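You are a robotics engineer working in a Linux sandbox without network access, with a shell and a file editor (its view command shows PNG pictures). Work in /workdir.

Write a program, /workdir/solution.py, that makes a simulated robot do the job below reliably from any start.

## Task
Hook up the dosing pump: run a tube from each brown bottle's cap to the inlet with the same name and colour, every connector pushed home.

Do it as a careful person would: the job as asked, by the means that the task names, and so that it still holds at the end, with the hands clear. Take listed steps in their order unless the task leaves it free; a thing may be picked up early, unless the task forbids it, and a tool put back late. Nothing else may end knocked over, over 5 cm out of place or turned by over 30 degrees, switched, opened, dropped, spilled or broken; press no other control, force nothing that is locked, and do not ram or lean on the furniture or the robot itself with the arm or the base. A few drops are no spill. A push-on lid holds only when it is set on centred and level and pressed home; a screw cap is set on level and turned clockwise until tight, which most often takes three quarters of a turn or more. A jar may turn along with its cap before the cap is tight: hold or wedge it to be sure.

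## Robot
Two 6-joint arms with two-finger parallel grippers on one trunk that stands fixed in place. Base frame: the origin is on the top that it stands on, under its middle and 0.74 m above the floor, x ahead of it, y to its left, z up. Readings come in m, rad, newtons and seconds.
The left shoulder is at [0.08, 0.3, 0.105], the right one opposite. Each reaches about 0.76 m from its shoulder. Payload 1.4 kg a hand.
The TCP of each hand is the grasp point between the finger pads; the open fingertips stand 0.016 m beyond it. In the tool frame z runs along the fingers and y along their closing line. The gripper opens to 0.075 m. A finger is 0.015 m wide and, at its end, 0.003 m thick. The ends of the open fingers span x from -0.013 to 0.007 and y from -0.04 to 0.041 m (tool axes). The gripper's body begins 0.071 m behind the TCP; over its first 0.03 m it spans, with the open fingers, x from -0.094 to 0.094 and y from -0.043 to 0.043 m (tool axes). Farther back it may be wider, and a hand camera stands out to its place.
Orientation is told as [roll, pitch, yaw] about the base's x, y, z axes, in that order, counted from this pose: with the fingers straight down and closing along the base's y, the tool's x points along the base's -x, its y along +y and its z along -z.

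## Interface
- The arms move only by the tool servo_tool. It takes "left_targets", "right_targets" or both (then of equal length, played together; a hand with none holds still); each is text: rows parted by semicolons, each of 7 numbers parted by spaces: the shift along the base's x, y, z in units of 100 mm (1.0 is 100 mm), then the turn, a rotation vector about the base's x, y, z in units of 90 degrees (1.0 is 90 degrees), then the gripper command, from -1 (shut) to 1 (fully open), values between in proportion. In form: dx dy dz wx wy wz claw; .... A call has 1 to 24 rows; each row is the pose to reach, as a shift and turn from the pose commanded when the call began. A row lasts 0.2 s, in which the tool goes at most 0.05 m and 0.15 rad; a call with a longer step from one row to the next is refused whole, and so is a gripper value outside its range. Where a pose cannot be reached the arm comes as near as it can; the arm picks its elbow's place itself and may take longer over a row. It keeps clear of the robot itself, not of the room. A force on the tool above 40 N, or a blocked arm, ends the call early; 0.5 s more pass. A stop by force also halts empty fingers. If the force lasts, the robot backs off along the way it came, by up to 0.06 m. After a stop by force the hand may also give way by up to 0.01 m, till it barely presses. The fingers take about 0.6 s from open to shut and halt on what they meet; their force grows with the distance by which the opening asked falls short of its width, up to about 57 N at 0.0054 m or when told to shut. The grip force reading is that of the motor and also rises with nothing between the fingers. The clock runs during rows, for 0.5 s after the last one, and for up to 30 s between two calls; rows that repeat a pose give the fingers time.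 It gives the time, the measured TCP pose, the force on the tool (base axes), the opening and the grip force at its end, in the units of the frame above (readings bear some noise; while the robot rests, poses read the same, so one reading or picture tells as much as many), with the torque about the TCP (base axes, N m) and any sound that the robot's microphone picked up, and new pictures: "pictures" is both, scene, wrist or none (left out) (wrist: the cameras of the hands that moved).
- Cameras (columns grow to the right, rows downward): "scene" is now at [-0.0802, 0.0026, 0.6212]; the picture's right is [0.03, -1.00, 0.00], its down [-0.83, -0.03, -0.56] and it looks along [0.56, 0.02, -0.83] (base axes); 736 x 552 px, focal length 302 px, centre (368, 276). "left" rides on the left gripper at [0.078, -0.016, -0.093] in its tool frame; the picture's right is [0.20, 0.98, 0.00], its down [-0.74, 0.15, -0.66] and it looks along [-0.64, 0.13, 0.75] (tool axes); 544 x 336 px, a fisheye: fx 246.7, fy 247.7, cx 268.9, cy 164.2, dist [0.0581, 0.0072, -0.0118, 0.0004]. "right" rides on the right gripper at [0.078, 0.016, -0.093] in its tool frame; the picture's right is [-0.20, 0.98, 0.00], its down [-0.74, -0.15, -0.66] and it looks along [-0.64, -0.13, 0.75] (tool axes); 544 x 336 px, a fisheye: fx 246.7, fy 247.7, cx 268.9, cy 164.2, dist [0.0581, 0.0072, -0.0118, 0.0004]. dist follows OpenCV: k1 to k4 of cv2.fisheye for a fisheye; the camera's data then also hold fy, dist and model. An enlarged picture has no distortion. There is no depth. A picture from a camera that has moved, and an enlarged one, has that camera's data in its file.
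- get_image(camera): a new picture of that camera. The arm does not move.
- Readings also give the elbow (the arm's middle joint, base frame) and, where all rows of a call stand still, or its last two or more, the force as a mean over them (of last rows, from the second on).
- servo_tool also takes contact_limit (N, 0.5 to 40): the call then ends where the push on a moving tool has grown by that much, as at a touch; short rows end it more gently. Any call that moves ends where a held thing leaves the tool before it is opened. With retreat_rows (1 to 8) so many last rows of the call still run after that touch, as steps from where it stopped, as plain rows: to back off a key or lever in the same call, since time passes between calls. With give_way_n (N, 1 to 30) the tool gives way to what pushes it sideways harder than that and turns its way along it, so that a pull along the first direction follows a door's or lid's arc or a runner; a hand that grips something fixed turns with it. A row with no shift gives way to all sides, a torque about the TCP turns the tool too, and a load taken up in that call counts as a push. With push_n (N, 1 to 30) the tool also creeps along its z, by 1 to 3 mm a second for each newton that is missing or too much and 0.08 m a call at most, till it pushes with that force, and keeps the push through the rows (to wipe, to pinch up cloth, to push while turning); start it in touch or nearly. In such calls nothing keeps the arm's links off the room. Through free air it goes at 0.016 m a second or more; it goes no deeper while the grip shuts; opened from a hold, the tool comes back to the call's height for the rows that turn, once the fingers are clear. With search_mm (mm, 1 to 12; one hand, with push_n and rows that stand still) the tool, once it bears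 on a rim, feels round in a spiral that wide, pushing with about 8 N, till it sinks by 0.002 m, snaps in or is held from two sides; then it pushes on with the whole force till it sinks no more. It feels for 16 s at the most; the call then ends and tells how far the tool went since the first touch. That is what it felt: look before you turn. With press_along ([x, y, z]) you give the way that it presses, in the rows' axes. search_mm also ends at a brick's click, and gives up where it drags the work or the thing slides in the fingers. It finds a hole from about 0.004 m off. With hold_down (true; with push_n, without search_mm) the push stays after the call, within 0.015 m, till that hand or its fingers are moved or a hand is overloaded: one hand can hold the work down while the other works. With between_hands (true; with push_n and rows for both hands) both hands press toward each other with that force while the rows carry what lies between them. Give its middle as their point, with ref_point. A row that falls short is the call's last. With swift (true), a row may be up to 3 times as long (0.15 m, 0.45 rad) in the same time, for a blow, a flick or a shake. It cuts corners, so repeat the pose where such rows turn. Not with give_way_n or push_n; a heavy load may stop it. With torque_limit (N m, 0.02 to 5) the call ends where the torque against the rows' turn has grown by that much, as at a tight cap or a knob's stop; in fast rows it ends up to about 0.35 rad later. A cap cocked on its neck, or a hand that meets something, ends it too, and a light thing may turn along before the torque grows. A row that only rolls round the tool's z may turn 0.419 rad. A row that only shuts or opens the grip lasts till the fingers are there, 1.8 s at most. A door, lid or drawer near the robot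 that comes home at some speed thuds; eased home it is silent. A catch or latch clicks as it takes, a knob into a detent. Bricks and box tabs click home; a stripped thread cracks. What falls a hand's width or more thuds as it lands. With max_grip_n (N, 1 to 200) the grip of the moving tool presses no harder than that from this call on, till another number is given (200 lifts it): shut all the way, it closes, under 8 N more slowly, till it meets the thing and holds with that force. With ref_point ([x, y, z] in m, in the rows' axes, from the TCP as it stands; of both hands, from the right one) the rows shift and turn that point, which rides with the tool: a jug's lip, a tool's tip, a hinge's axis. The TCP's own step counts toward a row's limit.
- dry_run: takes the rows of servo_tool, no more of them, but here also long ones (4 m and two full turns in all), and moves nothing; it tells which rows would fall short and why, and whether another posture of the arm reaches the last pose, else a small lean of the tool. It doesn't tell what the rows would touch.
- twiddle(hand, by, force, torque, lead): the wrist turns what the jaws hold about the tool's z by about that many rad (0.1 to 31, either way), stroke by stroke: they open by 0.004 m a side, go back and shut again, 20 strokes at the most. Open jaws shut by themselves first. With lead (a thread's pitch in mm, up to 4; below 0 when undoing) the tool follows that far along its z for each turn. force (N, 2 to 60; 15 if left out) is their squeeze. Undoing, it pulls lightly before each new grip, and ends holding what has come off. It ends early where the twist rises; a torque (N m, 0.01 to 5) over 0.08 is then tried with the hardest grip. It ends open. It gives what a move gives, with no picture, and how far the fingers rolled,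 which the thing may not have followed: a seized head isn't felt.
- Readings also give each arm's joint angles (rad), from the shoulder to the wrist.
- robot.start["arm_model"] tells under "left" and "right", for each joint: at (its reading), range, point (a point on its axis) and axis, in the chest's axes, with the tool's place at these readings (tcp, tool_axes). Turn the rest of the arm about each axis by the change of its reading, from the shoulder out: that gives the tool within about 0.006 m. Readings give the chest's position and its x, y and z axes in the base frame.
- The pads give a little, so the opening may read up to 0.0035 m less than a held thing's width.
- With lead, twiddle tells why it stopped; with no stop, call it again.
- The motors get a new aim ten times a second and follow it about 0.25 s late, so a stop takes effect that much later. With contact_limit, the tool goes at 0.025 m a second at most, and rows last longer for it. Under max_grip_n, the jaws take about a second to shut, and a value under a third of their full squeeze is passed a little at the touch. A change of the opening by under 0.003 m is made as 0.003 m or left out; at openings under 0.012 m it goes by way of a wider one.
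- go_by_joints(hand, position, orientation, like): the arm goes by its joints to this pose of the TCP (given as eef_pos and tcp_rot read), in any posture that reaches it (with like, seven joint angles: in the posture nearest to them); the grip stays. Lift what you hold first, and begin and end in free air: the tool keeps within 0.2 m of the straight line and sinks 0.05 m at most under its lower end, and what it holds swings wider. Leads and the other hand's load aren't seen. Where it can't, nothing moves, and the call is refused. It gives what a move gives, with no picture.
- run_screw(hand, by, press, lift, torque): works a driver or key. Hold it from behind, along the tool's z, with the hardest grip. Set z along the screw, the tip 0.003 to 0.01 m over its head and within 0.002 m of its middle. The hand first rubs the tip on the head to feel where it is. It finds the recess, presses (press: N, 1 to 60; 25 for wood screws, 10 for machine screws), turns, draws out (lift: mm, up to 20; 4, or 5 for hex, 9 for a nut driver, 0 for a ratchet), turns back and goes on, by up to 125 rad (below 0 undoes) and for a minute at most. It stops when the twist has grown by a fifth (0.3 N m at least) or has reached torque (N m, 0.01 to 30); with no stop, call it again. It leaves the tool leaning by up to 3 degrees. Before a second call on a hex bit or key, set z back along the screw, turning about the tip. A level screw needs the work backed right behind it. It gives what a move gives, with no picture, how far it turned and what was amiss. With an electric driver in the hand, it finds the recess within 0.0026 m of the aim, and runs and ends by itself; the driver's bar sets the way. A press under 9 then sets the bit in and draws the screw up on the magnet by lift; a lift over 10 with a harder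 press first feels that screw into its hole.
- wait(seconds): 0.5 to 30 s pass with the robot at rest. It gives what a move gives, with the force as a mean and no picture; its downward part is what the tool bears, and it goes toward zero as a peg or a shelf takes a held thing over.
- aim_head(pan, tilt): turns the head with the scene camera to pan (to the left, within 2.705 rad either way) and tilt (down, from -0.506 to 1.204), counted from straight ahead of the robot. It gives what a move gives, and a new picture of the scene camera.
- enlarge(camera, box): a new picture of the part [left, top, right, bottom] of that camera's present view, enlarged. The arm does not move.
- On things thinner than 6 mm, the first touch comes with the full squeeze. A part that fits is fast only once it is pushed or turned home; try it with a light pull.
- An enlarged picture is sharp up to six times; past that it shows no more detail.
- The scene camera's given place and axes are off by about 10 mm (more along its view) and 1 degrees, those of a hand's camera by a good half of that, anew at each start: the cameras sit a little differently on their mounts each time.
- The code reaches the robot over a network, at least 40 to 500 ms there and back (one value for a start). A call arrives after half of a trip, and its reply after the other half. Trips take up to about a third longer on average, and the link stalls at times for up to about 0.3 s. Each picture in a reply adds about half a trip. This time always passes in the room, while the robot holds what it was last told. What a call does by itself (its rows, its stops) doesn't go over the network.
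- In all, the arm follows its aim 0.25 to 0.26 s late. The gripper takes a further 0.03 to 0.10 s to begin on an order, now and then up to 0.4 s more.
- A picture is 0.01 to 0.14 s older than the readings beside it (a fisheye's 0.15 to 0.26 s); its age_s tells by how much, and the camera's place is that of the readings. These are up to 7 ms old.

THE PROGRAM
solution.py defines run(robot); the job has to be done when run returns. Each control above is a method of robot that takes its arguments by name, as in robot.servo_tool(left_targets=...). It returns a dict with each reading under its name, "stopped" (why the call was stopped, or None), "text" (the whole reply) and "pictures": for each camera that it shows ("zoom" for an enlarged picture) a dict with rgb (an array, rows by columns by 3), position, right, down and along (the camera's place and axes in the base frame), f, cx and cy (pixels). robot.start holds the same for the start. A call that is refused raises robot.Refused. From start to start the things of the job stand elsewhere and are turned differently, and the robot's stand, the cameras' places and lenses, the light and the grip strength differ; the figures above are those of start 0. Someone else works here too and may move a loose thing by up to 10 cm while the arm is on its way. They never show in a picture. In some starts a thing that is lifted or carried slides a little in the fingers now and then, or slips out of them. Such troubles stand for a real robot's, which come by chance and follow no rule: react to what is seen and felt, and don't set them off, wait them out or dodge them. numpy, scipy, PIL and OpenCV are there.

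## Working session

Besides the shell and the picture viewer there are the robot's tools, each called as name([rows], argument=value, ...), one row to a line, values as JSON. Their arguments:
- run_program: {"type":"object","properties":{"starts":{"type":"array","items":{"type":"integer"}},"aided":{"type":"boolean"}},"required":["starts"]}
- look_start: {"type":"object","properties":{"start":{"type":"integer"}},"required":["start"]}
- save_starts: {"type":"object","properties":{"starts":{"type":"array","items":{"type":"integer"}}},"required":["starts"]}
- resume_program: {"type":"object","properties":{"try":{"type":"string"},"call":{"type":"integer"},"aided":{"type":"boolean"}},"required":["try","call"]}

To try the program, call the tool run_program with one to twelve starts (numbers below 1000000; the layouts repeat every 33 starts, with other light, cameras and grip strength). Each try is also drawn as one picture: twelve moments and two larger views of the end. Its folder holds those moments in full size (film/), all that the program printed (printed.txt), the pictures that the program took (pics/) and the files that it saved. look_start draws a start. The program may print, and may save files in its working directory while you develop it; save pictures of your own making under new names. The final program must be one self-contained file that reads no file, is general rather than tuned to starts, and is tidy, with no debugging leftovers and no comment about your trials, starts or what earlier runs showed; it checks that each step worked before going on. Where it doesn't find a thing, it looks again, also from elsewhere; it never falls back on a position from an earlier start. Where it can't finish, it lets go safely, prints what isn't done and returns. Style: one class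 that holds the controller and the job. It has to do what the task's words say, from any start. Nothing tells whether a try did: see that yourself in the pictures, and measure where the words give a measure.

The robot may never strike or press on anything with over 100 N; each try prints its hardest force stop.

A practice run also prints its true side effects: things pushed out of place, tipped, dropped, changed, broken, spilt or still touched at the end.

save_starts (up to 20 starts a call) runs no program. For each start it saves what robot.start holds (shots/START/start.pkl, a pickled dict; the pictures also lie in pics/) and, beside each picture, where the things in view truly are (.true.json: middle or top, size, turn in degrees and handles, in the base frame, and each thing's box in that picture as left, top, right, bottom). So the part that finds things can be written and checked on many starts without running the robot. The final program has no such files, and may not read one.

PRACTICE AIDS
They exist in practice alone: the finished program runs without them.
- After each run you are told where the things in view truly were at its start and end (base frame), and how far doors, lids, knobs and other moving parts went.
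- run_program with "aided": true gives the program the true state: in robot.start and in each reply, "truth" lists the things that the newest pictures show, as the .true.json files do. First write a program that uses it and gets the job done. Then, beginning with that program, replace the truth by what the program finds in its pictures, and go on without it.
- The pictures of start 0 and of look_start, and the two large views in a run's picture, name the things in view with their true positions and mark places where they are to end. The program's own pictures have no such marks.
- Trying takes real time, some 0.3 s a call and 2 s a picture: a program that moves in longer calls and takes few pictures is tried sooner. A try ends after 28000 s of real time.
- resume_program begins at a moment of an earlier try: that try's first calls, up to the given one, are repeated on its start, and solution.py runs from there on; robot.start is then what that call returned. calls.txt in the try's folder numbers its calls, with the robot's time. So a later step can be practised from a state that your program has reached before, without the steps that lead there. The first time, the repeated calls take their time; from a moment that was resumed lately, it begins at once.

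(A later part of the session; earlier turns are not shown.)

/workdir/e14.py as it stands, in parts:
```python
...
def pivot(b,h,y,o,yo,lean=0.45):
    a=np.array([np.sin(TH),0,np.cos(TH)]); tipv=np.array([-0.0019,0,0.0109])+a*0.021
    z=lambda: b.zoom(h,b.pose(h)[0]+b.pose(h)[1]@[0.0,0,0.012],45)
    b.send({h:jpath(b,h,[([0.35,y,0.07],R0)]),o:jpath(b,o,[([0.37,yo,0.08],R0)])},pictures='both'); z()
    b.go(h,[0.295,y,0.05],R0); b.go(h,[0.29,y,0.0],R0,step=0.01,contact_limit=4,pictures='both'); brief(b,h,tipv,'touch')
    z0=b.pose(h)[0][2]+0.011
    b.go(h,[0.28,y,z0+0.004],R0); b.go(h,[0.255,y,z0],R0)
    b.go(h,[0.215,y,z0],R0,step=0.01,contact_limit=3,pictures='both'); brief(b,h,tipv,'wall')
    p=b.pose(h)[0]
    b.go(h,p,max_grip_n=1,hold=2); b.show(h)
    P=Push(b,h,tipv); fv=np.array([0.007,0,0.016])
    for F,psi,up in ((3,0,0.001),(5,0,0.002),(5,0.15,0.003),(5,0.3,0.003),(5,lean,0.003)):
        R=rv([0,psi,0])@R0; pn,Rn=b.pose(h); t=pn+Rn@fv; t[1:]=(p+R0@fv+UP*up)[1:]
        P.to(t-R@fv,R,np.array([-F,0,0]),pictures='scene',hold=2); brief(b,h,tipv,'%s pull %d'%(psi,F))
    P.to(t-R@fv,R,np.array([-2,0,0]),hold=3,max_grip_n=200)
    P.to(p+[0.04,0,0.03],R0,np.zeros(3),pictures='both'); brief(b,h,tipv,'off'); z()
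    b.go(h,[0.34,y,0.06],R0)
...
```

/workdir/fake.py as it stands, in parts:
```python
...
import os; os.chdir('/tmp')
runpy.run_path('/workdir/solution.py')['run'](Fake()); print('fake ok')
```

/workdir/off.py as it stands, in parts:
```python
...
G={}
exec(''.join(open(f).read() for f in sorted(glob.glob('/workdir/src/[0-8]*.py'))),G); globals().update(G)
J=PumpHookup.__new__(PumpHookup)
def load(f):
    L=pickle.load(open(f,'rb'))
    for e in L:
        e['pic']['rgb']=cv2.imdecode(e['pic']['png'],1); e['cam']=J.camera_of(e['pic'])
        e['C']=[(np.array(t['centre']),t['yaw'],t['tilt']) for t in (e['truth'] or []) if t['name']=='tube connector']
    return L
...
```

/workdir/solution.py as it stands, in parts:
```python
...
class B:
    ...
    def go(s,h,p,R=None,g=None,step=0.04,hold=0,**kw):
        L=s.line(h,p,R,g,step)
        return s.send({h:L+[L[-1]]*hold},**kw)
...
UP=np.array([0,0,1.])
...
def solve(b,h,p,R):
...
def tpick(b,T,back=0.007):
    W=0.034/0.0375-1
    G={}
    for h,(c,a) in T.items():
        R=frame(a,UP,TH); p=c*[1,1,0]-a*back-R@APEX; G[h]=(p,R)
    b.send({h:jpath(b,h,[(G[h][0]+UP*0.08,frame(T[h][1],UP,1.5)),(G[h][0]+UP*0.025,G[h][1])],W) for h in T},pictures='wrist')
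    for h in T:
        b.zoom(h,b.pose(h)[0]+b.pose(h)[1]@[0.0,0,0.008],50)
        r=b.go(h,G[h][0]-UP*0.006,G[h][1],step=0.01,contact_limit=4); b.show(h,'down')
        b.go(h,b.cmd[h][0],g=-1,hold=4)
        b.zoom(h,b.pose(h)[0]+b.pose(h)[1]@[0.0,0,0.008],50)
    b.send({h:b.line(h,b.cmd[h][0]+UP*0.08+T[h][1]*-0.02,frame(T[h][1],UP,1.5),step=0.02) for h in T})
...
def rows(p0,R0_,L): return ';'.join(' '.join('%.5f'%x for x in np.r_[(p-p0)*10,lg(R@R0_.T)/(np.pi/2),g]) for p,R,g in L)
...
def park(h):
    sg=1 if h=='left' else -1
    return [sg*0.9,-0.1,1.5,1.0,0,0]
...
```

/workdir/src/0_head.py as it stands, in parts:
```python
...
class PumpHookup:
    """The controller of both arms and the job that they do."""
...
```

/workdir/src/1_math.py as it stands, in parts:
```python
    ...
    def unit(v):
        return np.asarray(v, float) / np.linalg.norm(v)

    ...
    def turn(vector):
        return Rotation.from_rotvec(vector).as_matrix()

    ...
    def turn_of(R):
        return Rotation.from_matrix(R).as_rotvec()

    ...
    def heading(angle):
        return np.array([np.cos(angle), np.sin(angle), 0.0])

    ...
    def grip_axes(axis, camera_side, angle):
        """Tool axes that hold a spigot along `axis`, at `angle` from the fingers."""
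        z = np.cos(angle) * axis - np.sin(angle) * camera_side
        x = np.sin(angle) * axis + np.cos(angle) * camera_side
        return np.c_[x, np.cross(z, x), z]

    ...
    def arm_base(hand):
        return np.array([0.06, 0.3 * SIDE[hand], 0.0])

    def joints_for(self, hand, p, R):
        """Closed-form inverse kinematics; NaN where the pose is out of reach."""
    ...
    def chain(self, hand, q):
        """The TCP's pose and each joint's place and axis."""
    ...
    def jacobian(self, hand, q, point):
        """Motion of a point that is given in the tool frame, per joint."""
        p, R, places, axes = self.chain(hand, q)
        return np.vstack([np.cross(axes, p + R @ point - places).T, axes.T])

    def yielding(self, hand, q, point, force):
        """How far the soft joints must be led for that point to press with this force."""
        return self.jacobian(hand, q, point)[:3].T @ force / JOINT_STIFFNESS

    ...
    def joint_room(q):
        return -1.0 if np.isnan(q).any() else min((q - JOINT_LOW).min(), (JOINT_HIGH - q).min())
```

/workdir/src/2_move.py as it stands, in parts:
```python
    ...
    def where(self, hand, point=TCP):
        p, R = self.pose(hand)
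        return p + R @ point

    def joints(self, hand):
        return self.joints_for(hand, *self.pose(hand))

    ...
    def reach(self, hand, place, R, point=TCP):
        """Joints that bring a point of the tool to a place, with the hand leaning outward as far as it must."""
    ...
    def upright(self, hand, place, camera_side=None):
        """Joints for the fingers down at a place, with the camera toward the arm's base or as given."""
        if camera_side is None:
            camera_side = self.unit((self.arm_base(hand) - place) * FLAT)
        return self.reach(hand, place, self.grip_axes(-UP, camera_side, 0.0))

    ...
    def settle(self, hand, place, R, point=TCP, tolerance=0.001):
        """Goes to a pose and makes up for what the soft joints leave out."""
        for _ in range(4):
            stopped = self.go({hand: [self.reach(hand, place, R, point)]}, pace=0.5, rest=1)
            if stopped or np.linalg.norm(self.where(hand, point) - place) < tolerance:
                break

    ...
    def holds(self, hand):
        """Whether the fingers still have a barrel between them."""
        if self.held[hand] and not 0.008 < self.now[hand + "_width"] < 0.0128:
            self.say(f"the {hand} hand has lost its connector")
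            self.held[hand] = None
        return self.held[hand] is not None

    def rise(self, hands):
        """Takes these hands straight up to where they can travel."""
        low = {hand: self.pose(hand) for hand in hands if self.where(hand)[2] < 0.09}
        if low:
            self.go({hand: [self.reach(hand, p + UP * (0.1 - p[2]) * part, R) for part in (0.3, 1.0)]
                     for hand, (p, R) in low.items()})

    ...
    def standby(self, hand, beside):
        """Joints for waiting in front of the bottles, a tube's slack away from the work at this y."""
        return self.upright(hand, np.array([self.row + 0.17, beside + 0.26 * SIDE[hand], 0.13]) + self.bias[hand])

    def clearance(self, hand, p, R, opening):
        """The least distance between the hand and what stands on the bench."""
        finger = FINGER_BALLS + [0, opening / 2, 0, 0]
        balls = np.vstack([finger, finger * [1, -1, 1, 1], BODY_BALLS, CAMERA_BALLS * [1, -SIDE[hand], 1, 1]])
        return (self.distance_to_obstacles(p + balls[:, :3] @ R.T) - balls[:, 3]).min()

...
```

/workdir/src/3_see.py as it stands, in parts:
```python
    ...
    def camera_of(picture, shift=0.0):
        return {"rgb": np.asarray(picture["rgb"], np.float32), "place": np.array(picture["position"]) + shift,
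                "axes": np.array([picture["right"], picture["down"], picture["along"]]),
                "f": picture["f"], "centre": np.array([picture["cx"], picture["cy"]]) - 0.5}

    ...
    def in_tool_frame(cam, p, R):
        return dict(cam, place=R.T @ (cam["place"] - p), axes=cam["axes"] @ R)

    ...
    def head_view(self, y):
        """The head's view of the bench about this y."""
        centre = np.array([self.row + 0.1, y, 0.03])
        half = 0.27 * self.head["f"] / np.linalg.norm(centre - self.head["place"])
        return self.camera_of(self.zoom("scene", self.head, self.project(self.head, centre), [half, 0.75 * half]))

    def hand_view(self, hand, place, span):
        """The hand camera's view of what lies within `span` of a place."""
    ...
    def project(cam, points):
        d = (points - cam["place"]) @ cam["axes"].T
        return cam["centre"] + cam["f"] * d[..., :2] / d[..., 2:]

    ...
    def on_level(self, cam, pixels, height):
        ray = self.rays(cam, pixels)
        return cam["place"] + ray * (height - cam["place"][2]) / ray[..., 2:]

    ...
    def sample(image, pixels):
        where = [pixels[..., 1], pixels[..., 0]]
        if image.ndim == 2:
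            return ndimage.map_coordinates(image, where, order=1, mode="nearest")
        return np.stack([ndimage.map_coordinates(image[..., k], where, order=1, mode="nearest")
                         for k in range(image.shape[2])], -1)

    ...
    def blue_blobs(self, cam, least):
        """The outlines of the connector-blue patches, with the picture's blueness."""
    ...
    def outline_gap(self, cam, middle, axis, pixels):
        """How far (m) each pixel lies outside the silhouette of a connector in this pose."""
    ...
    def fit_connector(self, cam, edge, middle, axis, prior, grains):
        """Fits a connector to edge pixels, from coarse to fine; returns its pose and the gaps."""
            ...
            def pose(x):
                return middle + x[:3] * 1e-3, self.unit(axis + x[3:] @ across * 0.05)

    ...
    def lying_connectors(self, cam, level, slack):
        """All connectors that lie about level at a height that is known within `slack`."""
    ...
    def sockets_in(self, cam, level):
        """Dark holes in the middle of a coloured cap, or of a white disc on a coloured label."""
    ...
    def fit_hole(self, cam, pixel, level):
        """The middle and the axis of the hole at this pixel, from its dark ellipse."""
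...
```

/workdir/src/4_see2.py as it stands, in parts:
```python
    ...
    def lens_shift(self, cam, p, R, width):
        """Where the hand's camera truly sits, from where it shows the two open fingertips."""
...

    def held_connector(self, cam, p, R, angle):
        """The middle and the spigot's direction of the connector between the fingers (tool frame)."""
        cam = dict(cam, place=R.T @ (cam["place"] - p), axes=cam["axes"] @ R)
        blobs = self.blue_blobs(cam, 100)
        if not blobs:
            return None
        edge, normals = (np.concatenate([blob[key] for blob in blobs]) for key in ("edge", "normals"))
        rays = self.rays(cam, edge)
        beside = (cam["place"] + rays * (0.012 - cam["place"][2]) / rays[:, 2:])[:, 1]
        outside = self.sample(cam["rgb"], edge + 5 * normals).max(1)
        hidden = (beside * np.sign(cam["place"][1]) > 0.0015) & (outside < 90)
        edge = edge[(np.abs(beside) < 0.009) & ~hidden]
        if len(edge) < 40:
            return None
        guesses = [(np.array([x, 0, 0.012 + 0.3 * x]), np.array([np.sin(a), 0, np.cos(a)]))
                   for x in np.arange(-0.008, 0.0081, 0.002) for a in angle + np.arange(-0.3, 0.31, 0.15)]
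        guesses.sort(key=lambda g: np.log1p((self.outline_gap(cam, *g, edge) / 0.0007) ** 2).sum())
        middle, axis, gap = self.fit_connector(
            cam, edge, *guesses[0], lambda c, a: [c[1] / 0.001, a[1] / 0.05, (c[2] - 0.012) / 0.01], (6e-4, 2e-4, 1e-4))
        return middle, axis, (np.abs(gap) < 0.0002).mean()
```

View /workdir/v/a.png

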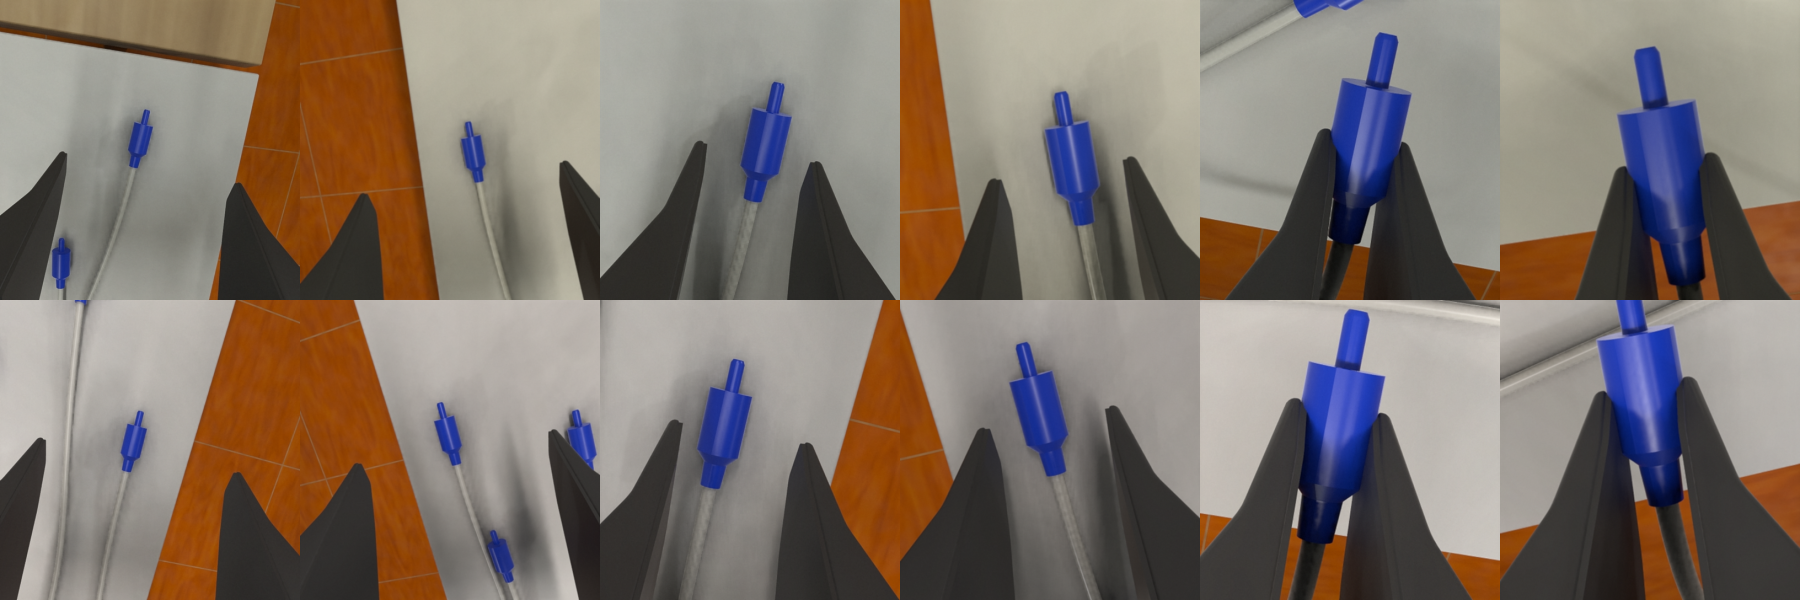

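```bash
cd /workdir && python3 - <<'E'
s=open('src/3_see.py').read()
s=s.replace("centre = np.array([self.row + 0.1, y, 0.03])","centre = np.array([0.29, y, 0.03])")
open('src/3_see.py','w').write(s)
s=open('src/4_see2.py').read()
old=s[s.index("    def held_connector"):]
new='''    def held_connector(self, cam):
        """The middle and the spigot's direction of the connector between the fingers (all in the tool frame)."""
        grip = self.project(cam, np.array([0.003, 0.0, 0.013]))
        blobs = [blob for blob in self.blue_blobs(cam, 100)
                 if len(blob["edge"]) and np.linalg.norm(blob["edge"] - grip, axis=1).min() < 0.08 * cam["f"]]
        if not blobs:
            return None
        edge, normals = (np.concatenate([blob[key] for blob in blobs]) for key in ("edge", "normals"))
        rays = self.rays(cam, edge)
        beside = (cam["place"] + rays * (0.012 - cam["place"][2]) / rays[:, 2:])[:, 1]
        outside = self.sample(cam["rgb"], edge + 5 * normals).max(1)
        hidden = (beside * np.sign(cam["place"][1]) > 0.0015) & (outside < 90)
        edge = edge[(np.abs(beside) < 0.009) & ~hidden]
        if len(edge) < 40:
            return None
        guesses = [(np.array([x, 0, 0.012 + 0.3 * x]), np.array([np.sin(a), 0, np.cos(a)]))
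                   for x in np.arange(-0.008, 0.0101, 0.002) for a in np.arange(0, 1.6, 0.2)]
        guesses.sort(key=lambda g: np.log1p((self.outline_gap(cam, *g, edge) / 0.0007) ** 2).sum())
        middle, axis, gap = self.fit_connector(
            cam, edge, *guesses[0], lambda c, a: [c[1] / 0.001, a[1] / 0.05, (c[2] - 0.012) / 0.005],
            (6e-4, 2e-4, 1e-4))
        return {"middle": middle, "axis": axis, "fit": (np.abs(gap) < 0.0002).mean()}

'''
s=s.replace(old,new)
open('src/4_see2.py','w').write(s)
E
cat > src/5_survey.py <<'E'
    # ---------------------------------------------------------------- surveying

    @staticmethod
    def hue_gap(a, b):
        return abs((a["hue"] - b["hue"] + np.pi) % (2 * np.pi) - np.pi)

    def find_sockets(self):
        """Finds the four caps and the four inlets, and pairs them by their colours."""
        for pan, tilt in ((0.0, 1.0), (0.1, 1.1), (-0.1, 0.9), (0.0, 1.2)):
            self.head = self.camera_of(self.call("aim_head", pan=pan, tilt=tilt)["pictures"]["scene"])
            seen = []
            for cam in map(self.head_view, (0.24, -0.2)):
                seen += [dict(s, place=self.on_level(cam, s["pixel"], SOCKET_HEIGHT[s["kind"]]), plugged=False)
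                         for s in self.sockets_in(cam, 0.09)]
            found = {"cap": [], "inlet": []}
            for socket in sorted(seen, key=lambda s: -s["score"]):
                same = found[socket["kind"]]
                if len(same) < 4 and all(np.linalg.norm(socket["place"] - s["place"]) > 0.02 for s in same):
                    same.append(socket)
            caps, inlets = (sorted(found[kind], key=lambda s: -s["place"][1]) for kind in ("cap", "inlet"))
            if len(caps) + len(inlets) < 8 or np.ptp([s["place"][0] for s in caps + inlets]) > 0.06:
                continue
            gaps = np.array([[self.hue_gap(cap, inlet) for inlet in inlets] for cap in caps])
            match = linear_sum_assignment(gaps)
            if gaps[match].max() < 0.35:
                self.sockets = caps + inlets
                self.pairs = [(caps[i], inlets[k]) for i, k in zip(*match)]
                return
        raise RuntimeError("the caps and the inlets were not all found")

    def map_bench(self):
        """Sets up what the hands keep clear of, as (middle, direction, half sizes, rounding, top)."""
        caps, inlets = (np.array([s["place"] * FLAT for s in self.sockets if s["kind"] == kind])
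                        for kind in ("cap", "inlet"))
        self.row, self.middle = caps[:, 0].mean(), inlets[:, 1].mean()
        across = self.unit(inlets[0] - inlets[-1])
        front = np.cross(across, UP)
        self.obstacles = [(inlets.mean(0) + 0.007 * front, across, (0.108, 0.05), 0.0, 0.079),
                          (inlets.mean(0) + 0.04 * front, across, (0.098, 0.035), 0.0, 0.062)]
        for rack, outer, side in ((caps[:2], caps[0], 1), (caps[2:], caps[3], -1)):
            self.obstacles.append((rack.mean(0), LEFT, (0.087, RACK_HALF_DEPTH), 0.0, 0.03))
            self.obstacles.append((outer + side * 0.447 * LEFT, LEFT, (0.3, 0.5), 0.0, 0.1))
        for cap in caps:
            self.obstacles += [(cap, LEFT, (0.0, 0.0), 0.032, 0.075), (cap, LEFT, (0.0, 0.0), 0.02, 0.104)]

    def survey(self, ys=(0.24, -0.2)):
        """Notes where connectors lie about these y; returns those that lie where none lay before."""
        seen, kept = [], self.lying
        for cam in map(self.head_view, ys):
            plugs = self.project(cam, np.array([s["place"] + 0.005 * UP for s in self.sockets]))
            for connector in self.lying_connectors(cam, BARREL_RADIUS, 0.0005):
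                pixel = self.project(cam, connector["middle"])
                if (connector["fit"] > 0.4 and np.linalg.norm(plugs - pixel, axis=1).min() > 0.035 * cam["f"]
                        and self.nearest(seen, connector["middle"])[1] > 0.008):
                    seen.append(connector)
        moved = [c for c in seen if self.nearest(kept, c["middle"])[1] > 0.008 and c["fit"] > 0.5]
        self.lying = seen + [c for c in kept if min(abs(c["middle"][1] - y) for y in ys) > 0.24
                             and self.nearest(seen, c["middle"])[1] > 0.008]
        return moved

    @staticmethod
    def nearest(connectors, place):
        """The connector nearest to a place in plan, and how far off it is."""
        gaps = [np.linalg.norm((c["middle"] - place)[:2]) for c in connectors]
        return (connectors[int(np.argmin(gaps))], min(gaps)) if gaps else (None, np.inf)

    def calibrate_lens(self, hand):
        for ahead, aside in ((0.12, 0.15), (0.14, 0.1), (0.13, 0.2), (0.15, 0.05), (0.11, 0.12)):
            place = np.array([self.row + ahead, self.middle + aside * SIDE[hand], 0.1])
            self.go({hand: [self.upright(hand, place, SIDE[hand] * LEFT)]}, rest=1)
            cam = self.hand_view(hand, self.where(hand, FINGER_CORNER), 0.056)
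            shift = self.lens_shift(cam, *self.pose(hand), self.now[hand + "_width"])
            if shift is not None:
                self.lens[hand] = shift
                return
        raise RuntimeError(f"the {hand} hand's camera does not show its fingertips")

    def sight(self, hand, socket, guess, span):
        """The hole of a socket and its axis, as this hand sees them near the guess."""
        cam = self.hand_view(hand, guess, span)
        fellows = [s for s in self.sockets if s["kind"] == socket["kind"]]
        for seen in sorted(self.sockets_in(cam, guess[2]), key=lambda s: -s["score"]):
            place = self.on_level(cam, seen["pixel"], guess[2])
            if (seen["kind"] == socket["kind"] and min(fellows, key=lambda s: self.hue_gap(s, seen)) is socket
                    and np.linalg.norm(place - guess) < span):
                hole = self.fit_hole(cam, seen["pixel"], guess[2])
                if hole and abs(hole[0][2] - guess[2]) < 0.4 * span and hole[1][2] > 0.98:
                    return hole
        return None

    def find_lane(self, hand):
        """Locates this hand's rack by its own camera and the bench before it by touch."""
        caps = [s for s in self.sockets if s["kind"] == "cap" and (s["place"][1] - self.middle) * SIDE[hand] > 0]
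        gap = np.mean([s["place"] for s in caps], 0)
        self.opening[hand] = 0.0
        for offset in ((0.04, 0.0, 0.055), (0.03, 0.015, 0.07), (0.06, -0.015, 0.05)):
            self.go({hand: [self.upright(hand, gap + [0.12, 0.0, 0.05], -AHEAD),
                            self.upright(hand, gap + offset, -AHEAD)]}, rest=1)
            holes = [self.sight(hand, s, s["place"], 0.055) for s in caps]
            if all(holes):
                break
        else:
            raise RuntimeError(f"the {hand} hand does not see its bottles")
        self.bias[hand] = np.mean([hole[0] for hole in holes], 0) - gap
        lane = gap * FLAT + [RACK_HALF_DEPTH, 0.016 * SIDE[hand], 0.0]
        spots = [lane + [x, y, 0.0] for x in np.arange(0.09, 0.14, 0.011) for y in (0.0, -0.02, 0.02)]
        spots.sort(key=lambda spot: -min(self.nearest(self.lying, spot)[1], 0.04))
        spots = spots[0], next(s for s in spots if abs(s[0] - spots[0][0]) > 0.01)
        self.go({hand: [self.upright(hand, spots[0] + self.bias[hand] + 0.14 * UP, -AHEAD)]})
        heights = []
        for spot in spots:
            self.go({hand: [self.upright(hand, spot + self.bias[hand] + 0.04 * UP, -AHEAD)]})
            if self.shift(hand, -0.045 * UP, pace=0.25, contact_limit=3):
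                heights.append(self.where(hand, FINGER_APEX)[2])
            self.shift(hand, 0.025 * UP)
        if not heights:
            raise RuntimeError(f"the {hand} hand does not feel the bench")
        self.bias[hand][2] = min(heights)
        self.lane[hand] = lane + self.bias[hand]

E
cat > src/6_pick.py <<'E'
    # ---------------------------------------------------------------- taking a tube

    def connector_axes(self, connector):
        axis = self.unit(connector["axis"] * FLAT)
        return np.c_[axis, np.cross(UP, axis), UP]

    def grasp_pose(self, connector, grasp):
        """Where the fingertips meet the bench for a grasp, and the tool's axes."""
        axes = self.connector_axes(connector)
        return connector["middle"] - BARREL_RADIUS * UP - grasp["back"] * axes[:, 0], axes @ grasp["axes"]

    def best_grasp(self, hand, connector, proper=True):
        """The grasp with the most room. Only a proper one leaves the connector fit to be swung round."""
        styles = [(PICK_ANGLE, 1, 0.01)]
        if not proper:
            styles += [(angle, way, 0.0) for angle in (np.pi / 2, PICK_ANGLE) for way in (1, -1)]
        others = [c for c in self.lying if np.linalg.norm((c["middle"] - connector["middle"])[:2]) > 0.008]
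        bodies = np.array([c["middle"] + s * c["axis"] for c in others for s in (-0.008, 0.0, 0.008)] + [UP])
        best = None
        for angle, way, back in styles:
            for yaw in (0.0, 0.2, -0.2, 0.4, -0.4):
                for roll in (0.0, 0.12, -0.12, 0.24, -0.24):
                    axes = self.turn(yaw * UP) @ self.turn(roll * AHEAD) @ self.grip_axes(way * AHEAD, UP, angle)
                    grasp = {"axes": axes, "back": back, "way": way, "opening": 0.022 + 0.02 * abs(yaw)}
                    place, R = self.grasp_pose(connector, grasp)
                    p = place - R @ FINGER_APEX
                    if self.joint_room(self.joints_for(hand, p + self.bias[hand] + 0.01 * UP, R)) < JOINT_MARGIN:
                        continue
                    room = self.clearance(hand, p, R, grasp["opening"])
                    tips = [place + R @ [x, side * (grasp["opening"] / 2 + 0.0015), 0]
                            for x in (-0.005, 0.008) for side in (-1, 1)]
                    crowd = min(np.linalg.norm((bodies - tip)[:-1, :2], axis=1).min(initial=1.0) for tip in tips)
                    grasp["score"] = (min(room, 0.012) + min(crowd - 0.012, 0.0) - 0.006 * abs(yaw)
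                                      - 0.02 * abs(roll) - (0.0 if back else 0.02))
                    if room > (0.003 if back else -0.001) and (best is None or grasp["score"] > best["score"]):
                        best = grasp
        return best

    def recognise(self, hand, connector, seen):
        """Which of the connectors that a hand sees is this one of the head's, going by all of them."""
        def misfit(candidate):
            offset = (candidate["middle"] - connector["middle"]) * FLAT
            turned = np.linalg.norm(np.cross(candidate["axis"], connector["axis"]))
            rest = sum(min(self.nearest(self.lying, c["middle"] - offset)[1] / 0.005, 2.0) ** 2 for c in seen)
            return (np.linalg.norm(offset - self.bias[hand] * FLAT) / 0.012) ** 2 + (turned / 0.2) ** 2 + rest

        near = [c for c in seen if self.nearest([c], connector["middle"] + self.bias[hand])[1] < 0.03]
        return min(near, key=misfit, default=None)

    def pick(self, hand, connector, proper=True):
        """Takes a connector from the bench."""
        grasp = self.best_grasp(hand, connector, proper)
        place, R = self.grasp_pose(connector, grasp)
        self.opening[hand] = 0.035
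        self.go({hand: [self.reach(hand, place + self.bias[hand] + z * UP, R, FINGER_APEX) for z in (0.14, 0.07)]},
                rest=1)
        level = BARREL_RADIUS + self.bias[hand][2]
        cam = self.hand_view(hand, connector["middle"] + self.bias[hand], 0.06)
        seen = self.recognise(hand, connector, [c for c in self.lying_connectors(cam, level, 0.005) if c["fit"] > 0.5])
        grasp = seen and self.best_grasp(hand, dict(connector, axis=seen["axis"]), proper)
        if not grasp:
            self.say("the connector is not where it was seen")
            return False
        self.opening[hand] = grasp["opening"]
        for height in (0.03, 0.016):
            place, R = self.grasp_pose(seen, grasp)
            self.settle(hand, place + height * UP, R, FINGER_APEX, 0.002)
            cam = self.hand_view(hand, seen["middle"], 0.03)
            closer, gap = self.nearest([c for c in self.lying_connectors(cam, seen["middle"][2], 0.004)
                                        if c["fit"] > 0.6 and c["axis"] @ seen["axis"] > 0.8], seen["middle"])
            if gap < 0.012:
                seen = closer
        place, R = self.grasp_pose(seen, grasp)
        self.settle(hand, place + 0.012 * UP, R, FINGER_APEX)
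        self.go({hand: [self.reach(hand, place - 0.015 * UP, R, FINGER_APEX)]}, pace=0.2, contact_limit=3)
        self.grip(hand, 0.0, max_grip_n=200)
        self.lying = [c for c in self.lying if c is not connector]
        if not 0.008 < self.now[hand + "_width"] < 0.0128:
            self.say(f"the {hand} hand did not get hold of one barrel")
            self.let_go(hand)
            return False
        self.held[hand] = {"way": grasp["way"], "proper": grasp["back"] > 0, "swung": False}
        self.shift(hand, 0.04 * UP, pace=0.5)
        return self.holds(hand)

    def let_go(self, hand):
        self.held[hand] = None
        self.grip(hand, 0.028)
        self.shift(hand, 0.04 * UP, pace=0.5)
        self.rise([hand])

    def carrying(self, hand, y, height):
        """Joints for holding a connector over the open bench with its tube toward the middle."""
        place = np.array([self.row + 0.16, y, height]) + self.bias[hand]
        return self.reach(hand, place, self.grip_axes(self.held[hand]["way"] * SIDE[hand] * LEFT, UP, 1.3))

    def put_down(self, hand, y):
        """Lays the held connector on a free spot about this y, its spigot outward."""
        self.rise([hand])
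        spots = [np.array([self.row + x, y + aside, 0.0]) for x in (0.15, 0.17, 0.13, 0.19) for aside in (0, -0.03, 0.03)]
        spot = max(spots, key=lambda s: min(self.nearest(self.lying, s)[1], 0.05)) + self.bias[hand]
        R = self.grip_axes(self.held[hand]["way"] * SIDE[hand] * LEFT, UP, 1.3)
        self.go({hand: [self.reach(hand, spot + z * UP, R) for z in (0.12, 0.05)]}, pace=0.6)
        self.shift(hand, -0.05 * UP, pace=0.25, contact_limit=3)
        self.let_go(hand)

    def lay_out(self, hand):
        """Hoists a tube by one end till it hangs free, and lays its other end out for the other hand."""
        side, path = SIDE[hand], []
        for aside, height, pitch in ((0.2, 0.2, 1.2), (0.15, 0.32, 0.8), (0.08, 0.42, 0.35), (0.0, 0.52, 0.0),
                                     (-0.16, 0.52, 0.0), (-0.13, 0.44, 0.2), (0.0, 0.36, 0.6), (0.15, 0.28, 0.9)):
            place = np.array([self.row + 0.17, self.middle + side * aside, height]) + self.bias[hand]
            out = self.unit((place - self.arm_base(hand)) * FLAT)
            fingers = np.cos(pitch) * out - np.sin(pitch) * UP
            camera_side = self.held[hand]["way"] * side * np.cross(UP, out)
            path.append(self.reach(hand, place, self.grip_axes(fingers, camera_side, 0.0)))
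        if not self.go({hand: path[:5]}, pace=0.7):
            self.call("wait", seconds=2.0)
            self.go({hand: path[5:] + [self.carrying(hand, self.middle + side * 0.3, 0.17)]}, pace=0.5)

    def find_other_end(self, hand):
        """The connector that follows when this hand draws on its tube, where the other hand can take it."""
        other, side = OTHER[hand], SIDE[hand]
        self.park([other])
        outward = np.clip((self.where(hand)[1] - self.bias[hand][1] - self.middle) * side + 0.01, 0.15, 0.34)
        self.go({hand: [self.carrying(hand, self.middle + side * outward, 0.15)]}, pace=0.6)
        for attempt in range(6):
            if not self.holds(hand):
                break
            moved = self.survey([self.middle - side * 0.2])
            if len(moved) == 1 and self.best_grasp(other, moved[0]):
                return moved[0]
            if attempt % 2 == 0:
                self.lay_out(hand)
            else:
                self.shift(hand, 0.03 * side * LEFT + 0.02 * UP, pace=0.5)
        return None

    def share_a_tube(self):
        """Whether the hands hold the two ends of one tube: it comes taut when they part."""
        self.rise(HANDS)
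        self.go({hand: [self.carrying(hand, self.middle + SIDE[hand] * (TUBE_SPAN / 2 - 0.03), 0.15)]
                 for hand in HANDS}, pace=0.6)
        taut = self.shift("left", 0.11 * LEFT, pace=0.25, contact_limit=3)
        span = np.linalg.norm(self.where("left") - self.where("right"))
        self.shift("left", -0.07 * LEFT)
        return bool(taut) and span > TUBE_SPAN - 0.05

    def inspect(self, hand):
        """Measures how the connector sits in the fingers."""
        cam = self.hand_view(hand, self.where(hand, np.array([0.003, 0.0, 0.016])), 0.026)
        seen = self.held_connector(self.in_tool_frame(cam, *self.pose(hand)))
        if not seen or seen["fit"] < 0.6:
            return False
        self.held[hand].update(seen, tip=seen["middle"] + SPIGOT_TIP * seen["axis"],
                               angle=np.arctan2(seen["axis"][0], seen["axis"][2]))
        return True

E
cat > src/7_plug.py <<'E'
    # ---------------------------------------------------------------- swinging a connector round

    def wanted_angle(self, hand, socket):
        """Close to its base an arm has room only for a spigot that points nearly along the fingers."""
        distance = np.linalg.norm((socket["place"] - self.arm_base(hand))[:2])
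        return np.radians(np.interp(distance, (0.115, 0.16, 0.22), (9, 16, 20)))

    def swing(self, hand, lean):
        """Draws the spigot against the rack in a loose grip, so that the connector turns in the fingers."""
        other, wall = OTHER[hand], self.lane[hand] + 0.018 * UP
        self.rise(HANDS)
        goals = {hand: [self.reach(hand, wall + [0.07, 0.0, 0.1], FINGERS_DOWN, FINGER_CORNER)]}
        if self.held[other]:
            goals[other] = [self.standby(other, wall[1])]
        self.go(goals, pace=0.7)
        self.go({hand: [self.reach(hand, wall + [0.04, 0.0, 0.04], FINGERS_DOWN, FINGER_CORNER)]})
        self.settle(hand, wall + 0.035 * AHEAD, FINGERS_DOWN, FINGER_CORNER)
        if not self.holds(hand):
            return
        self.go({hand: [self.reach(hand, wall - 0.01 * AHEAD, FINGERS_DOWN, FINGER_CORNER)]},
                pace=0.25, contact_limit=3)
        met = self.where(hand, FINGER_CORNER)[0]
        self.grip(hand, 0.0, max_grip_n=1)
        aim, height = self.joints(hand), wall[2]
        steps = [(3, 0.0), (5, 0.0)] + [(5, a) for a in np.linspace(0, lean, 1 + int(np.ceil(lean / 0.16)))[1:]]
        for count, (force, angle) in enumerate(steps + [(2, lean)]):
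            corner = self.where(hand, FINGER_CORNER)
            height += 0.7 * (wall[2] + min(count, 2) * 0.001 - corner[2])
            R = self.turn(angle * LEFT) @ FINGERS_DOWN
            q = self.joints_for(hand, np.array([max(corner[0], met - 0.02), wall[1], height]) - R @ FINGER_CORNER, R)
            q = q + self.yielding(hand, q, FINGER_CORNER + 0.003 * UP, -force * AHEAD)
            regrip = {"max_grip_n": 200} if count == len(steps) else {}
            self.play({hand: [aim, q]}, pace=0.5, rest=3, **regrip)
            aim = q
        self.play({hand: [aim, self.reach(hand, wall + [0.05, 0.0, 0.03], FINGERS_DOWN, FINGER_CORNER)]}, pace=0.7)
        self.go({hand: [self.reach(hand, wall + [0.08, 0.0, 0.08], FINGERS_DOWN, FINGER_CORNER)]}, rest=1)

    # ---------------------------------------------------------------- plugging in

    def plug_axes(self, hand, azimuth, normal):
        """Tool axes that point the held spigot into a hole, with the camera toward this azimuth."""
        axis = self.held[hand]["axis"]
        across = self.unit(np.cross(axis, AHEAD))
        beside = self.unit(np.cross(-normal, self.heading(azimuth)))
        return np.c_[-normal, beside, np.cross(-normal, beside)] @ np.array([axis, across, np.cross(axis, across)])

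    def plug_azimuth(self, hand, socket):
        """The way to face that leaves the joints, the bench and the robot itself the most room for the push."""
        tip, options = self.held[hand]["tip"], []
        for azimuth in np.radians(np.arange(120, 241, 10)):
            R = self.plug_axes(hand, azimuth, UP)
            p = socket["place"] - 0.009 * UP - R @ tip
            q = self.joints_for(hand, p + self.bias[hand] + 0.012 * UP, R)
            if self.joint_room(q) > -0.1:
                loaded = q + self.yielding(hand, q, tip, -26 * UP)
                room = self.clearance(hand, p + 0.012 * UP, R, 0.03)
                score = (min(self.joint_room(q), 0.2) + 10 * min(room, 0.012)
                         - 2 * np.linalg.norm(self.chain(hand, loaded)[0] - p) - 0.03 * abs(azimuth - np.pi))
                options.append((score, azimuth, q, loaded))
        options.sort(key=lambda option: -option[0])
        for _, azimuth, q, loaded in options:
            track = [self.chain(hand, x)[:2] for x in (*np.linspace(self.joints(hand), q, 5), loaded)]
            text = self.call("dry_run", **{hand + "_targets": self.rows(hand, track)})["text"]
            if not re.search(r"short: row [\d, ]*5", text):
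                return azimuth
        return options[0][1] if options else None

    def press(self, hand, aim, R, force):
        """One step toward pressing the spigot down with this force, the tool kept at R; returns the new command."""
        J = self.jacobian(hand, self.joints(hand), self.held[hand]["tip"])
        twist = np.r_[0, 0, 0, 0.7 * self.turn_of(R @ self.pose(hand)[1].T)]
        step = (1.1 * J[:3].T @ (self.force(hand) - force * UP) / JOINT_STIFFNESS
                + np.linalg.solve(J.T @ J + 1e-4 * np.eye(6), J.T @ twist))
        stopped = self.play({hand: [aim, aim + step]}, pace=0.35, rest=2)
        return self.joints(hand) if stopped else aim + step

    def align(self, hand, socket, azimuth):
        """Brings the spigot right over the hole, looking again as it comes nearer."""
        hole, normal = socket["place"] + self.bias[hand], UP
        for gap, span in ((0.045, 0.045), (0.018, 0.028), (0.006, 0.025)):
            self.settle(hand, hole + gap * normal, self.plug_axes(hand, azimuth, normal), self.held[hand]["tip"],
                        max(0.0007, gap / 10))
            if not self.holds(hand) or (span > 0.04 and not self.inspect(hand)):
                return None
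            seen = self.sight(hand, socket, hole, span)
            if seen and (span > 0.04 or np.linalg.norm(seen[0] - hole) < 0.3 * span):
                hole, normal = seen[0], self.unit(normal + seen[1] * (1 if span > 0.04 else 3))
            elif gap > 0.01:
                self.say(f"the {hand} hand does not see the hole")
                return None
        R = self.plug_axes(hand, azimuth, normal)
        self.settle(hand, hole + 0.003 * normal, R, self.held[hand]["tip"], 0.0006)
        return hole, R

    def push_home(self, hand, hole, R):
        """Pushes the spigot in with growing force until it snaps."""
        tip = self.held[hand]["tip"]
        self.sounds = ""
        aim = self.reach(hand, hole - 0.005 * UP, R, tip)
        self.go({hand: [aim]}, pace=0.1, rest=1)
        aim = self.press(hand, aim, R, 5)
        if self.where(hand, tip)[2] > hole[2] - 0.0035:
            self.go({hand: []}, rest=4, push_n=8, search_mm=3, press_along=[0, 0, -1])
            aim = self.joints(hand) + self.yielding(hand, self.joints(hand), tip, -self.force(hand))
        if self.where(hand, tip)[2] < hole[2] - 0.003:
            for force in (8, 13, 17, 20, 23, 26, 29):
                if "snap" in self.sounds or not self.holds(hand):
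                    break
                aim = self.press(hand, aim, R, force)
        for force in (0.5 * self.force(hand)[2], 0.0):
            if self.holds(hand):
                aim = self.press(hand, aim, R, force)
        return "snap" in self.sounds

    def plug(self, hand, socket):
        """Plugs the held connector into a socket and draws the hand back."""
        other, azimuth = OTHER[hand], self.plug_azimuth(hand, socket)
        if azimuth is None:
            return
        R, tip = self.plug_axes(hand, azimuth, UP), self.held[hand]["tip"]
        above = [self.reach(hand, socket["place"] + self.bias[hand] + offset, R, tip)
                 for offset in ([0.09, 0.0, 0.08], [0.02, 0.0, 0.07])]
        self.rise(HANDS)
        if self.held[other]:
            self.go({other: [self.standby(other, socket["place"][1])], hand: above[:1]}, pace=0.7)
        else:
            self.park([other])
        self.go({hand: above}, pace=0.7)
        aligned = self.align(hand, socket, azimuth)
        if aligned and self.push_home(hand, *aligned):
            socket["plugged"] = True
            self.obstacles.append((socket["place"], LEFT, (0.0, 0.0), BARREL_RADIUS, socket["place"][2] + 0.03))
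            self.held[hand] = None
            self.grip(hand, 0.03)
        self.shift(hand, 0.025 * UP, pace=0.4)
        self.go({hand: above[::-1]}, pace=0.7)

E
cat > src/8_job.py <<'E'
    # ---------------------------------------------------------------- the job

    def take_first_end(self):
        """Takes an end of a free tube, one near the bottles if there is room for the hand."""
        self.park(HANDS)
        self.survey()
        for proper in (True, False):
            options = [(grasp["score"] - 0.05 * c["middle"][0], hand, c) for c in self.lying for hand in HANDS
                       if (c["middle"][1] - self.middle) * SIDE[hand] > -0.05
                       for grasp in [self.best_grasp(hand, c, proper)] if grasp]
            if options:
                _, hand, connector = max(options, key=lambda option: option[0])
                return self.pick(hand, connector, proper)
        raise RuntimeError("no free tube is within reach")

    def take_second_end(self, hand):
        connector = self.find_other_end(OTHER[hand])
        if connector and self.pick(hand, connector) and not self.share_a_tube():
            self.say("the hands do not hold the same tube")
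            if self.holds(hand):
                self.put_down(hand, self.middle + 0.2 * SIDE[hand])

    def ready_connector(self, hand, socket):
        """Swings the held connector to the angle that its socket needs, or lays it down for a better grip."""
        held, wanted = self.held[hand], self.wanted_angle(hand, socket)
        lean = (np.radians(30) - wanted) / 0.84
        for attempt in range(3):
            self.swing(hand, min(lean, 0.6))
            if not (self.holds(hand) and self.inspect(hand)):
                break
            if held["angle"] < wanted + np.radians(5):
                held["swung"] = True
                return
            lean += min(held["angle"] - wanted, 0.15)
        if self.holds(hand):
            self.put_down(hand, self.middle + 0.2 * SIDE[hand])

    def step(self, ends):
        """Does the next thing that this pair of sockets needs, going by what the hands hold."""
        open_ends = [hand for hand, socket in ends.items() if not socket["plugged"]]
        empty = [hand for hand in open_ends if not self.holds(hand)]
        awry = [hand for hand in open_ends if self.held[hand] and not self.held[hand]["proper"]]
        unready = [hand for hand in open_ends if self.held[hand] and not self.held[hand]["swung"]]
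        if len(empty) == 2:
            self.take_first_end()
        elif awry:
            self.put_down(awry[0], self.middle + 0.2 * SIDE[awry[0]])
        elif empty and len(open_ends) == 2:
            self.take_second_end(empty[0])
        elif empty:
            raise RuntimeError("the loose end was dropped")
        elif unready:
            self.ready_connector(unready[0], ends[unready[0]])
        else:
            self.plug(open_ends[0], ends[open_ends[0]])

    def hook_up(self, cap, inlet):
        """Runs a tube from a cap to its inlet; the inlet comes first."""
        cap_hand = "left" if cap["place"][1] > inlet["place"][1] else "right"
        for _ in range(24):
            if cap["plugged"] and inlet["plugged"]:
                return
            self.step({OTHER[cap_hand]: inlet, cap_hand: cap})
        raise RuntimeError("a tube could not be hooked up")

    def prepare(self):
        self.park(HANDS)
        self.find_sockets()
        self.map_bench()
        self.survey()
        for hand in HANDS:
            self.calibrate_lens(hand)
            self.find_lane(hand)
            self.park([hand])
        self.pairs.sort(key=lambda pair: (abs(pair[0]["place"][1] - self.middle) > 0.205, pair[0]["place"][1]))

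    def finish(self):
        for hand in HANDS:
            if self.holds(hand):
                self.put_down(hand, self.middle + 0.2 * SIDE[hand])
        self.park(HANDS)
        missing = sum(not (cap["plugged"] and inlet["plugged"]) for cap, inlet in self.pairs) if self.pairs else 4
        self.say(f"not done: {missing} of the four tubes are not hooked up" if missing else "all tubes are hooked up")

    def run(self):
        try:
            self.prepare()
            for cap, inlet in self.pairs:
                self.hook_up(cap, inlet)
        except (RuntimeError, self.robot.Refused) as trouble:
            self.say(f"giving up: {trouble}")
        self.finish()


def run(robot):
    PumpHookup(robot).run()
E
cat > dev.py <<'E'


# ================= development wrapper =================
import pickle, traceback, base64, time
np.set_printoptions(precision=4,suppress=True,linewidth=200)
STATE=None
STOP_AFTER=None
def mm(v): return '('+' '.join('%.1f'%(x*1e3) for x in v)+')'
class Dev(PumpHookup):
    n=0; truth=None; steps=0; depth=0
    def log(s,*a): print('%4d %5.0f'%(s.n,s.now['time']),*a,file=s.out,flush=True)
    def say(s,m): s.log('SAY',m); print(m)
    def call(s,control,**k):
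        r=super().call(control,**k)
        s.n+=1
        if r.get('truth'): s.truth=r['truth']
        if r.get('stopped') and 'as much as was asked' not in r['stopped']: s.log('STOP',r['stopped'][:140])
        for l in r['text'].splitlines():
            if l.startswith('heard') or 'short' in l or 'first touch' in l: s.log('   TXT',l[:150])
        return r
    def tc(s,place):
        C=[t for t in s.truth or [] if t['name']=='tube connector']
        if not C: return ''
        t=min(C,key=lambda t:np.linalg.norm(np.array(t['centre'])-place)); return 'true %s yaw %s tilt %s'%(mm(t['centre']),t['yaw'],t['tilt'])
    def survey(s,*a):
        m=super().survey(*a); s.log('survey',' '.join('%s%s%d/%.1f'%('*' if any(c is x for x in m) else '',mm(c['middle'][:2]),np.degrees(np.arctan2(c['axis'][1],c['axis'][0])),c['fit']) for c in s.lying)); return m
    def sight(s,hand,socket,guess,span):
        r=super().sight(hand,socket,guess,span); s.log('  sight',hand,socket['kind'],'guess',mm(guess),r and (mm(r[0]-guess),np.degrees(r[1][:2]).round(1))); return r
    def inspect(s,hand):
        r=super().inspect(hand); h=s.held[hand]; s.log('  inspect',hand,r,r and (mm(h['middle']),round(np.degrees(h['angle']),1),round(np.degrees(h['axis'][1]),1),round(h['fit'],2)),'w',s.now[hand+'_width']); return r
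    def held_connector(s,cam):
        r=super().held_connector(cam)
        if not r or r['fit']<0.6: s.log('  poor held fit',r)
        return r
    def pick(s,hand,c,proper=True):
        g=s.best_grasp(hand,c,proper); s.log('pick',hand,mm(c['middle']),proper,'score %.4f open %.3f'%(g['score'],g['opening']))
        r=super().pick(hand,c,proper); s.log('  ->',r,'w',s.now[hand+'_width']); return r
    def grasp_pose(s,c,g):
        s.gp=super().grasp_pose(c,g); return s.gp
    def grip(s,hand,opening,**k):
        if k.get('max_grip_n')==200: s.log('  closing; apex off',mm(s.where(hand,FINGER_APEX)-s.gp[0]),'z %.1f'%((s.where(hand,FINGER_APEX)[2]-s.bias[hand][2])*1e3),'F',s.force(hand))
        super().grip(hand,opening,**k)
    def play(s,paths,**k):
        r=super().play(paths,**k)
        if getattr(s,'swinging',None) and (k.get('rest')==3 or 'contact_limit' in k):
            h=s.swinging; s.log('    corner',mm(s.where(h,FINGER_CORNER)-s.lane[h]),'F',s.force(h),'w',s.now[h+'_width'])
        return r
    def swing(s,hand,lean):
        s.log('swing',hand,round(lean,2)); s.swinging=hand; super().swing(hand,lean); s.swinging=None
    def press(s,hand,aim,R,force):
        r=super().press(hand,aim,R,force)
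        if s.held[hand]: s.log('    press %.0f'%force,'tip',mm(s.where(hand,s.held[hand]['tip'])-s.hole),'F',s.force(hand),'rot',np.degrees(s.turn_of(s.pose(hand)[1]@R.T)).round(1))
        return r
    def push_home(s,hand,hole,R):
        s.hole=hole; s.log('  over hole',mm(s.where(hand,s.held[hand]['tip'])-hole),'q',s.joints(hand).round(2),s.tc(hole)); return super().push_home(hand,hole,R)
    def plug_azimuth(s,hand,socket):
        r=super().plug_azimuth(hand,socket); s.log('plug',hand,socket['kind'],mm(socket['place']),'az',r and round(np.degrees(r))); return r
    def lay_out(s,hand): s.log('lay_out',hand); super().lay_out(hand)
    def put_down(s,hand,y): s.log('put_down',hand); super().put_down(hand,y)
    def share_a_tube(s):
        s.sharing=True; r=super().share_a_tube(); s.sharing=False; s.log('share',r); return r
    def shift(s,hand,step,**k):
        r=super().shift(hand,step,**k)
        if getattr(s,'sharing',0) and 'contact_limit' in k: s.log('  span %.3f'%np.linalg.norm(s.where('left')-s.where('right')),s.force('left'),s.force('right'))
        return r
    def find_lane(s,hand):
        super().find_lane(hand); s.log('lane',hand,mm(s.lane[hand]),'bias',mm(s.bias[hand]),'lens',mm(s.lens[hand]))
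    def prepare(s):
        if STATE: return
        super().prepare(); s.log('pairs',[(mm(c['place']),mm(i['place']),round(np.degrees(c['hue']))) for c,i in s.pairs])
    def step(s,ends):
        d={k:v for k,v in s.__dict__.items() if k not in('robot','now','out','truth')}
        small=lambda c:dict(c,rgb=np.broadcast_to(np.zeros(1,np.uint8),c['rgb'].shape).shape)
        d['mount']={h:small(c) for h,c in s.mount.items()}; d['head']=small(s.head)
        pickle.dump(d,open('state_%d.pkl'%s.n,'wb')); s.log('--- step',s.steps)
        if STOP_AFTER is not None and s.steps>=STOP_AFTER: raise KeyboardInterrupt
        s.steps+=1
        super().step(ends)
def run(robot):
    if STATE:
        s=Dev.__new__(Dev); s.__dict__.update(pickle.loads(base64.b64decode(STATE))); s.robot=robot; s.now=robot.start
        for c in list(s.mount.values())+[s.head]: c['rgb']=np.zeros(c['rgb'],np.uint8)
    else: s=Dev(robot)
    s.out=open('log.txt','w')
    try: s.run()
    except KeyboardInterrupt: print('stopped early')
    except Exception: s.log(traceback.format_exc()); print('CRASH')
E
cat > mk.py <<'E'
# usage: mk.py [final] [state=path] [stop=n] [extra=file]
import sys,glob,base64
a=dict((x.split('=')+[1])[:2] for x in sys.argv[1:])
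s=''.join(open(f).read() for f in sorted(glob.glob('/workdir/src/[0-8]*.py')))
if 'final' not in a:
    d=open('/workdir/dev.py').read()
    if 'state' in a: d=d.replace('STATE=None','STATE=%r'%base64.b64encode(open(a['state'],'rb').read()).decode())
    if 'stop' in a: d=d.replace('STOP_AFTER=None','STOP_AFTER='+a['stop'])
    s+=d
    if 'extra' in a: s+=open(a['extra']).read()
open('/workdir/solution.py','w').write(s); compile(s,'solution.py','exec'); print('built',len(s.split('\n')))
E
tail -c 200 src/1_math.py | cat -A | tail -3; tail -c 100 src/3_see.py | cat -A | tail -2; python3 mk.py stop=6; python3 -m pyflakes solution.py 2>&1 | head; python3 - <<'E'
import sys; sys.path.insert(0,'/workdir')
from off import *
for f in sorted(glob.glob('runs/034*/log.pkl')):
    L=load(f)
    for e in L:
        if e['tag']=='open': sh=globals().setdefault('SH',{}); sh[e['h']]=J.lens_shift(e['cam'],e['p'],e['R'],e['width'])
        if e['tag'] in('held','shut'):
            cam=J.in_tool_frame(J.camera_of(e['pic'],e['R']@SH[e['h']]),e['p'],e['R']); t=time.time(); r=J.held_connector(cam)
            print(f[5:16],e['tag'],e['h'],r['middle']*1e3,np.degrees(np.arctan2(r['axis'][0],r['axis'][2])).round(1),round(r['fit'],2),round(time.time()-t,2))
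E
```

```text
    def joint_room(q):$
        return -1.0 if np.isnan(q).any() else min((q - JOINT_LOW).min(), (JOINT_HIGH - q).min())$
$
        return middle + x[:3] * 1e-3, self.unit(normal + np.r_[x[3:], 0] * 0.1)$
$
built 1149
python3.13: No module named pyflakes
034_start12 shut left [ 7.4142 -0.6953 13.0806] 58.8 0.79 0.12
034_start12 shut right [ 5.7223  0.8311 13.7847] 56.8 0.9 0.11
034_start12 held left [ 7.3508 -1.0366 13.9143] 58.8 0.81 0.11
034_start12 held right [ 5.1427  0.3641 14.2661] 56.7 0.88 0.1
034_start22 shut left [ 4.0469 -0.1292 12.2671] 58.0 0.83 0.08
034_start22 shut right [ 5.4658  0.4552 14.109 ] 62.0 0.78 0.1
034_start22 held left [ 3.7793  1.5907 12.2739] 58.5 0.82 0.11
034_start22 held right [ 5.0093  0.3153 14.4873] 62.1 0.81 0.1
034_start26 shut left [ 3.7529 -0.2565 13.0486] 56.9 0.8 0.09
034_start26 shut right [ 3.9522  0.1808 14.5827] 57.8 0.73 0.09
034_start26 held left [ 2.6448  0.5057 13.2335] 62.0 0.89 0.1
034_start26 held right [ 3.6367  0.4135 14.5739] 58.1 0.82 0.1
034_start5/ shut left [ 2.5897 -0.6268 15.8084] 55.9 0.78 0.1
034_start5/ shut right [ 5.929   0.4339 13.8476] 57.7 0.83 0.09
034_start5/ held left [ 2.5791  0.9896 15.5954] 61.1 0.81 0.09
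034_start5/ held right [ 5.5953  0.6915 13.604 ] 57.8 0.86 0.1
```

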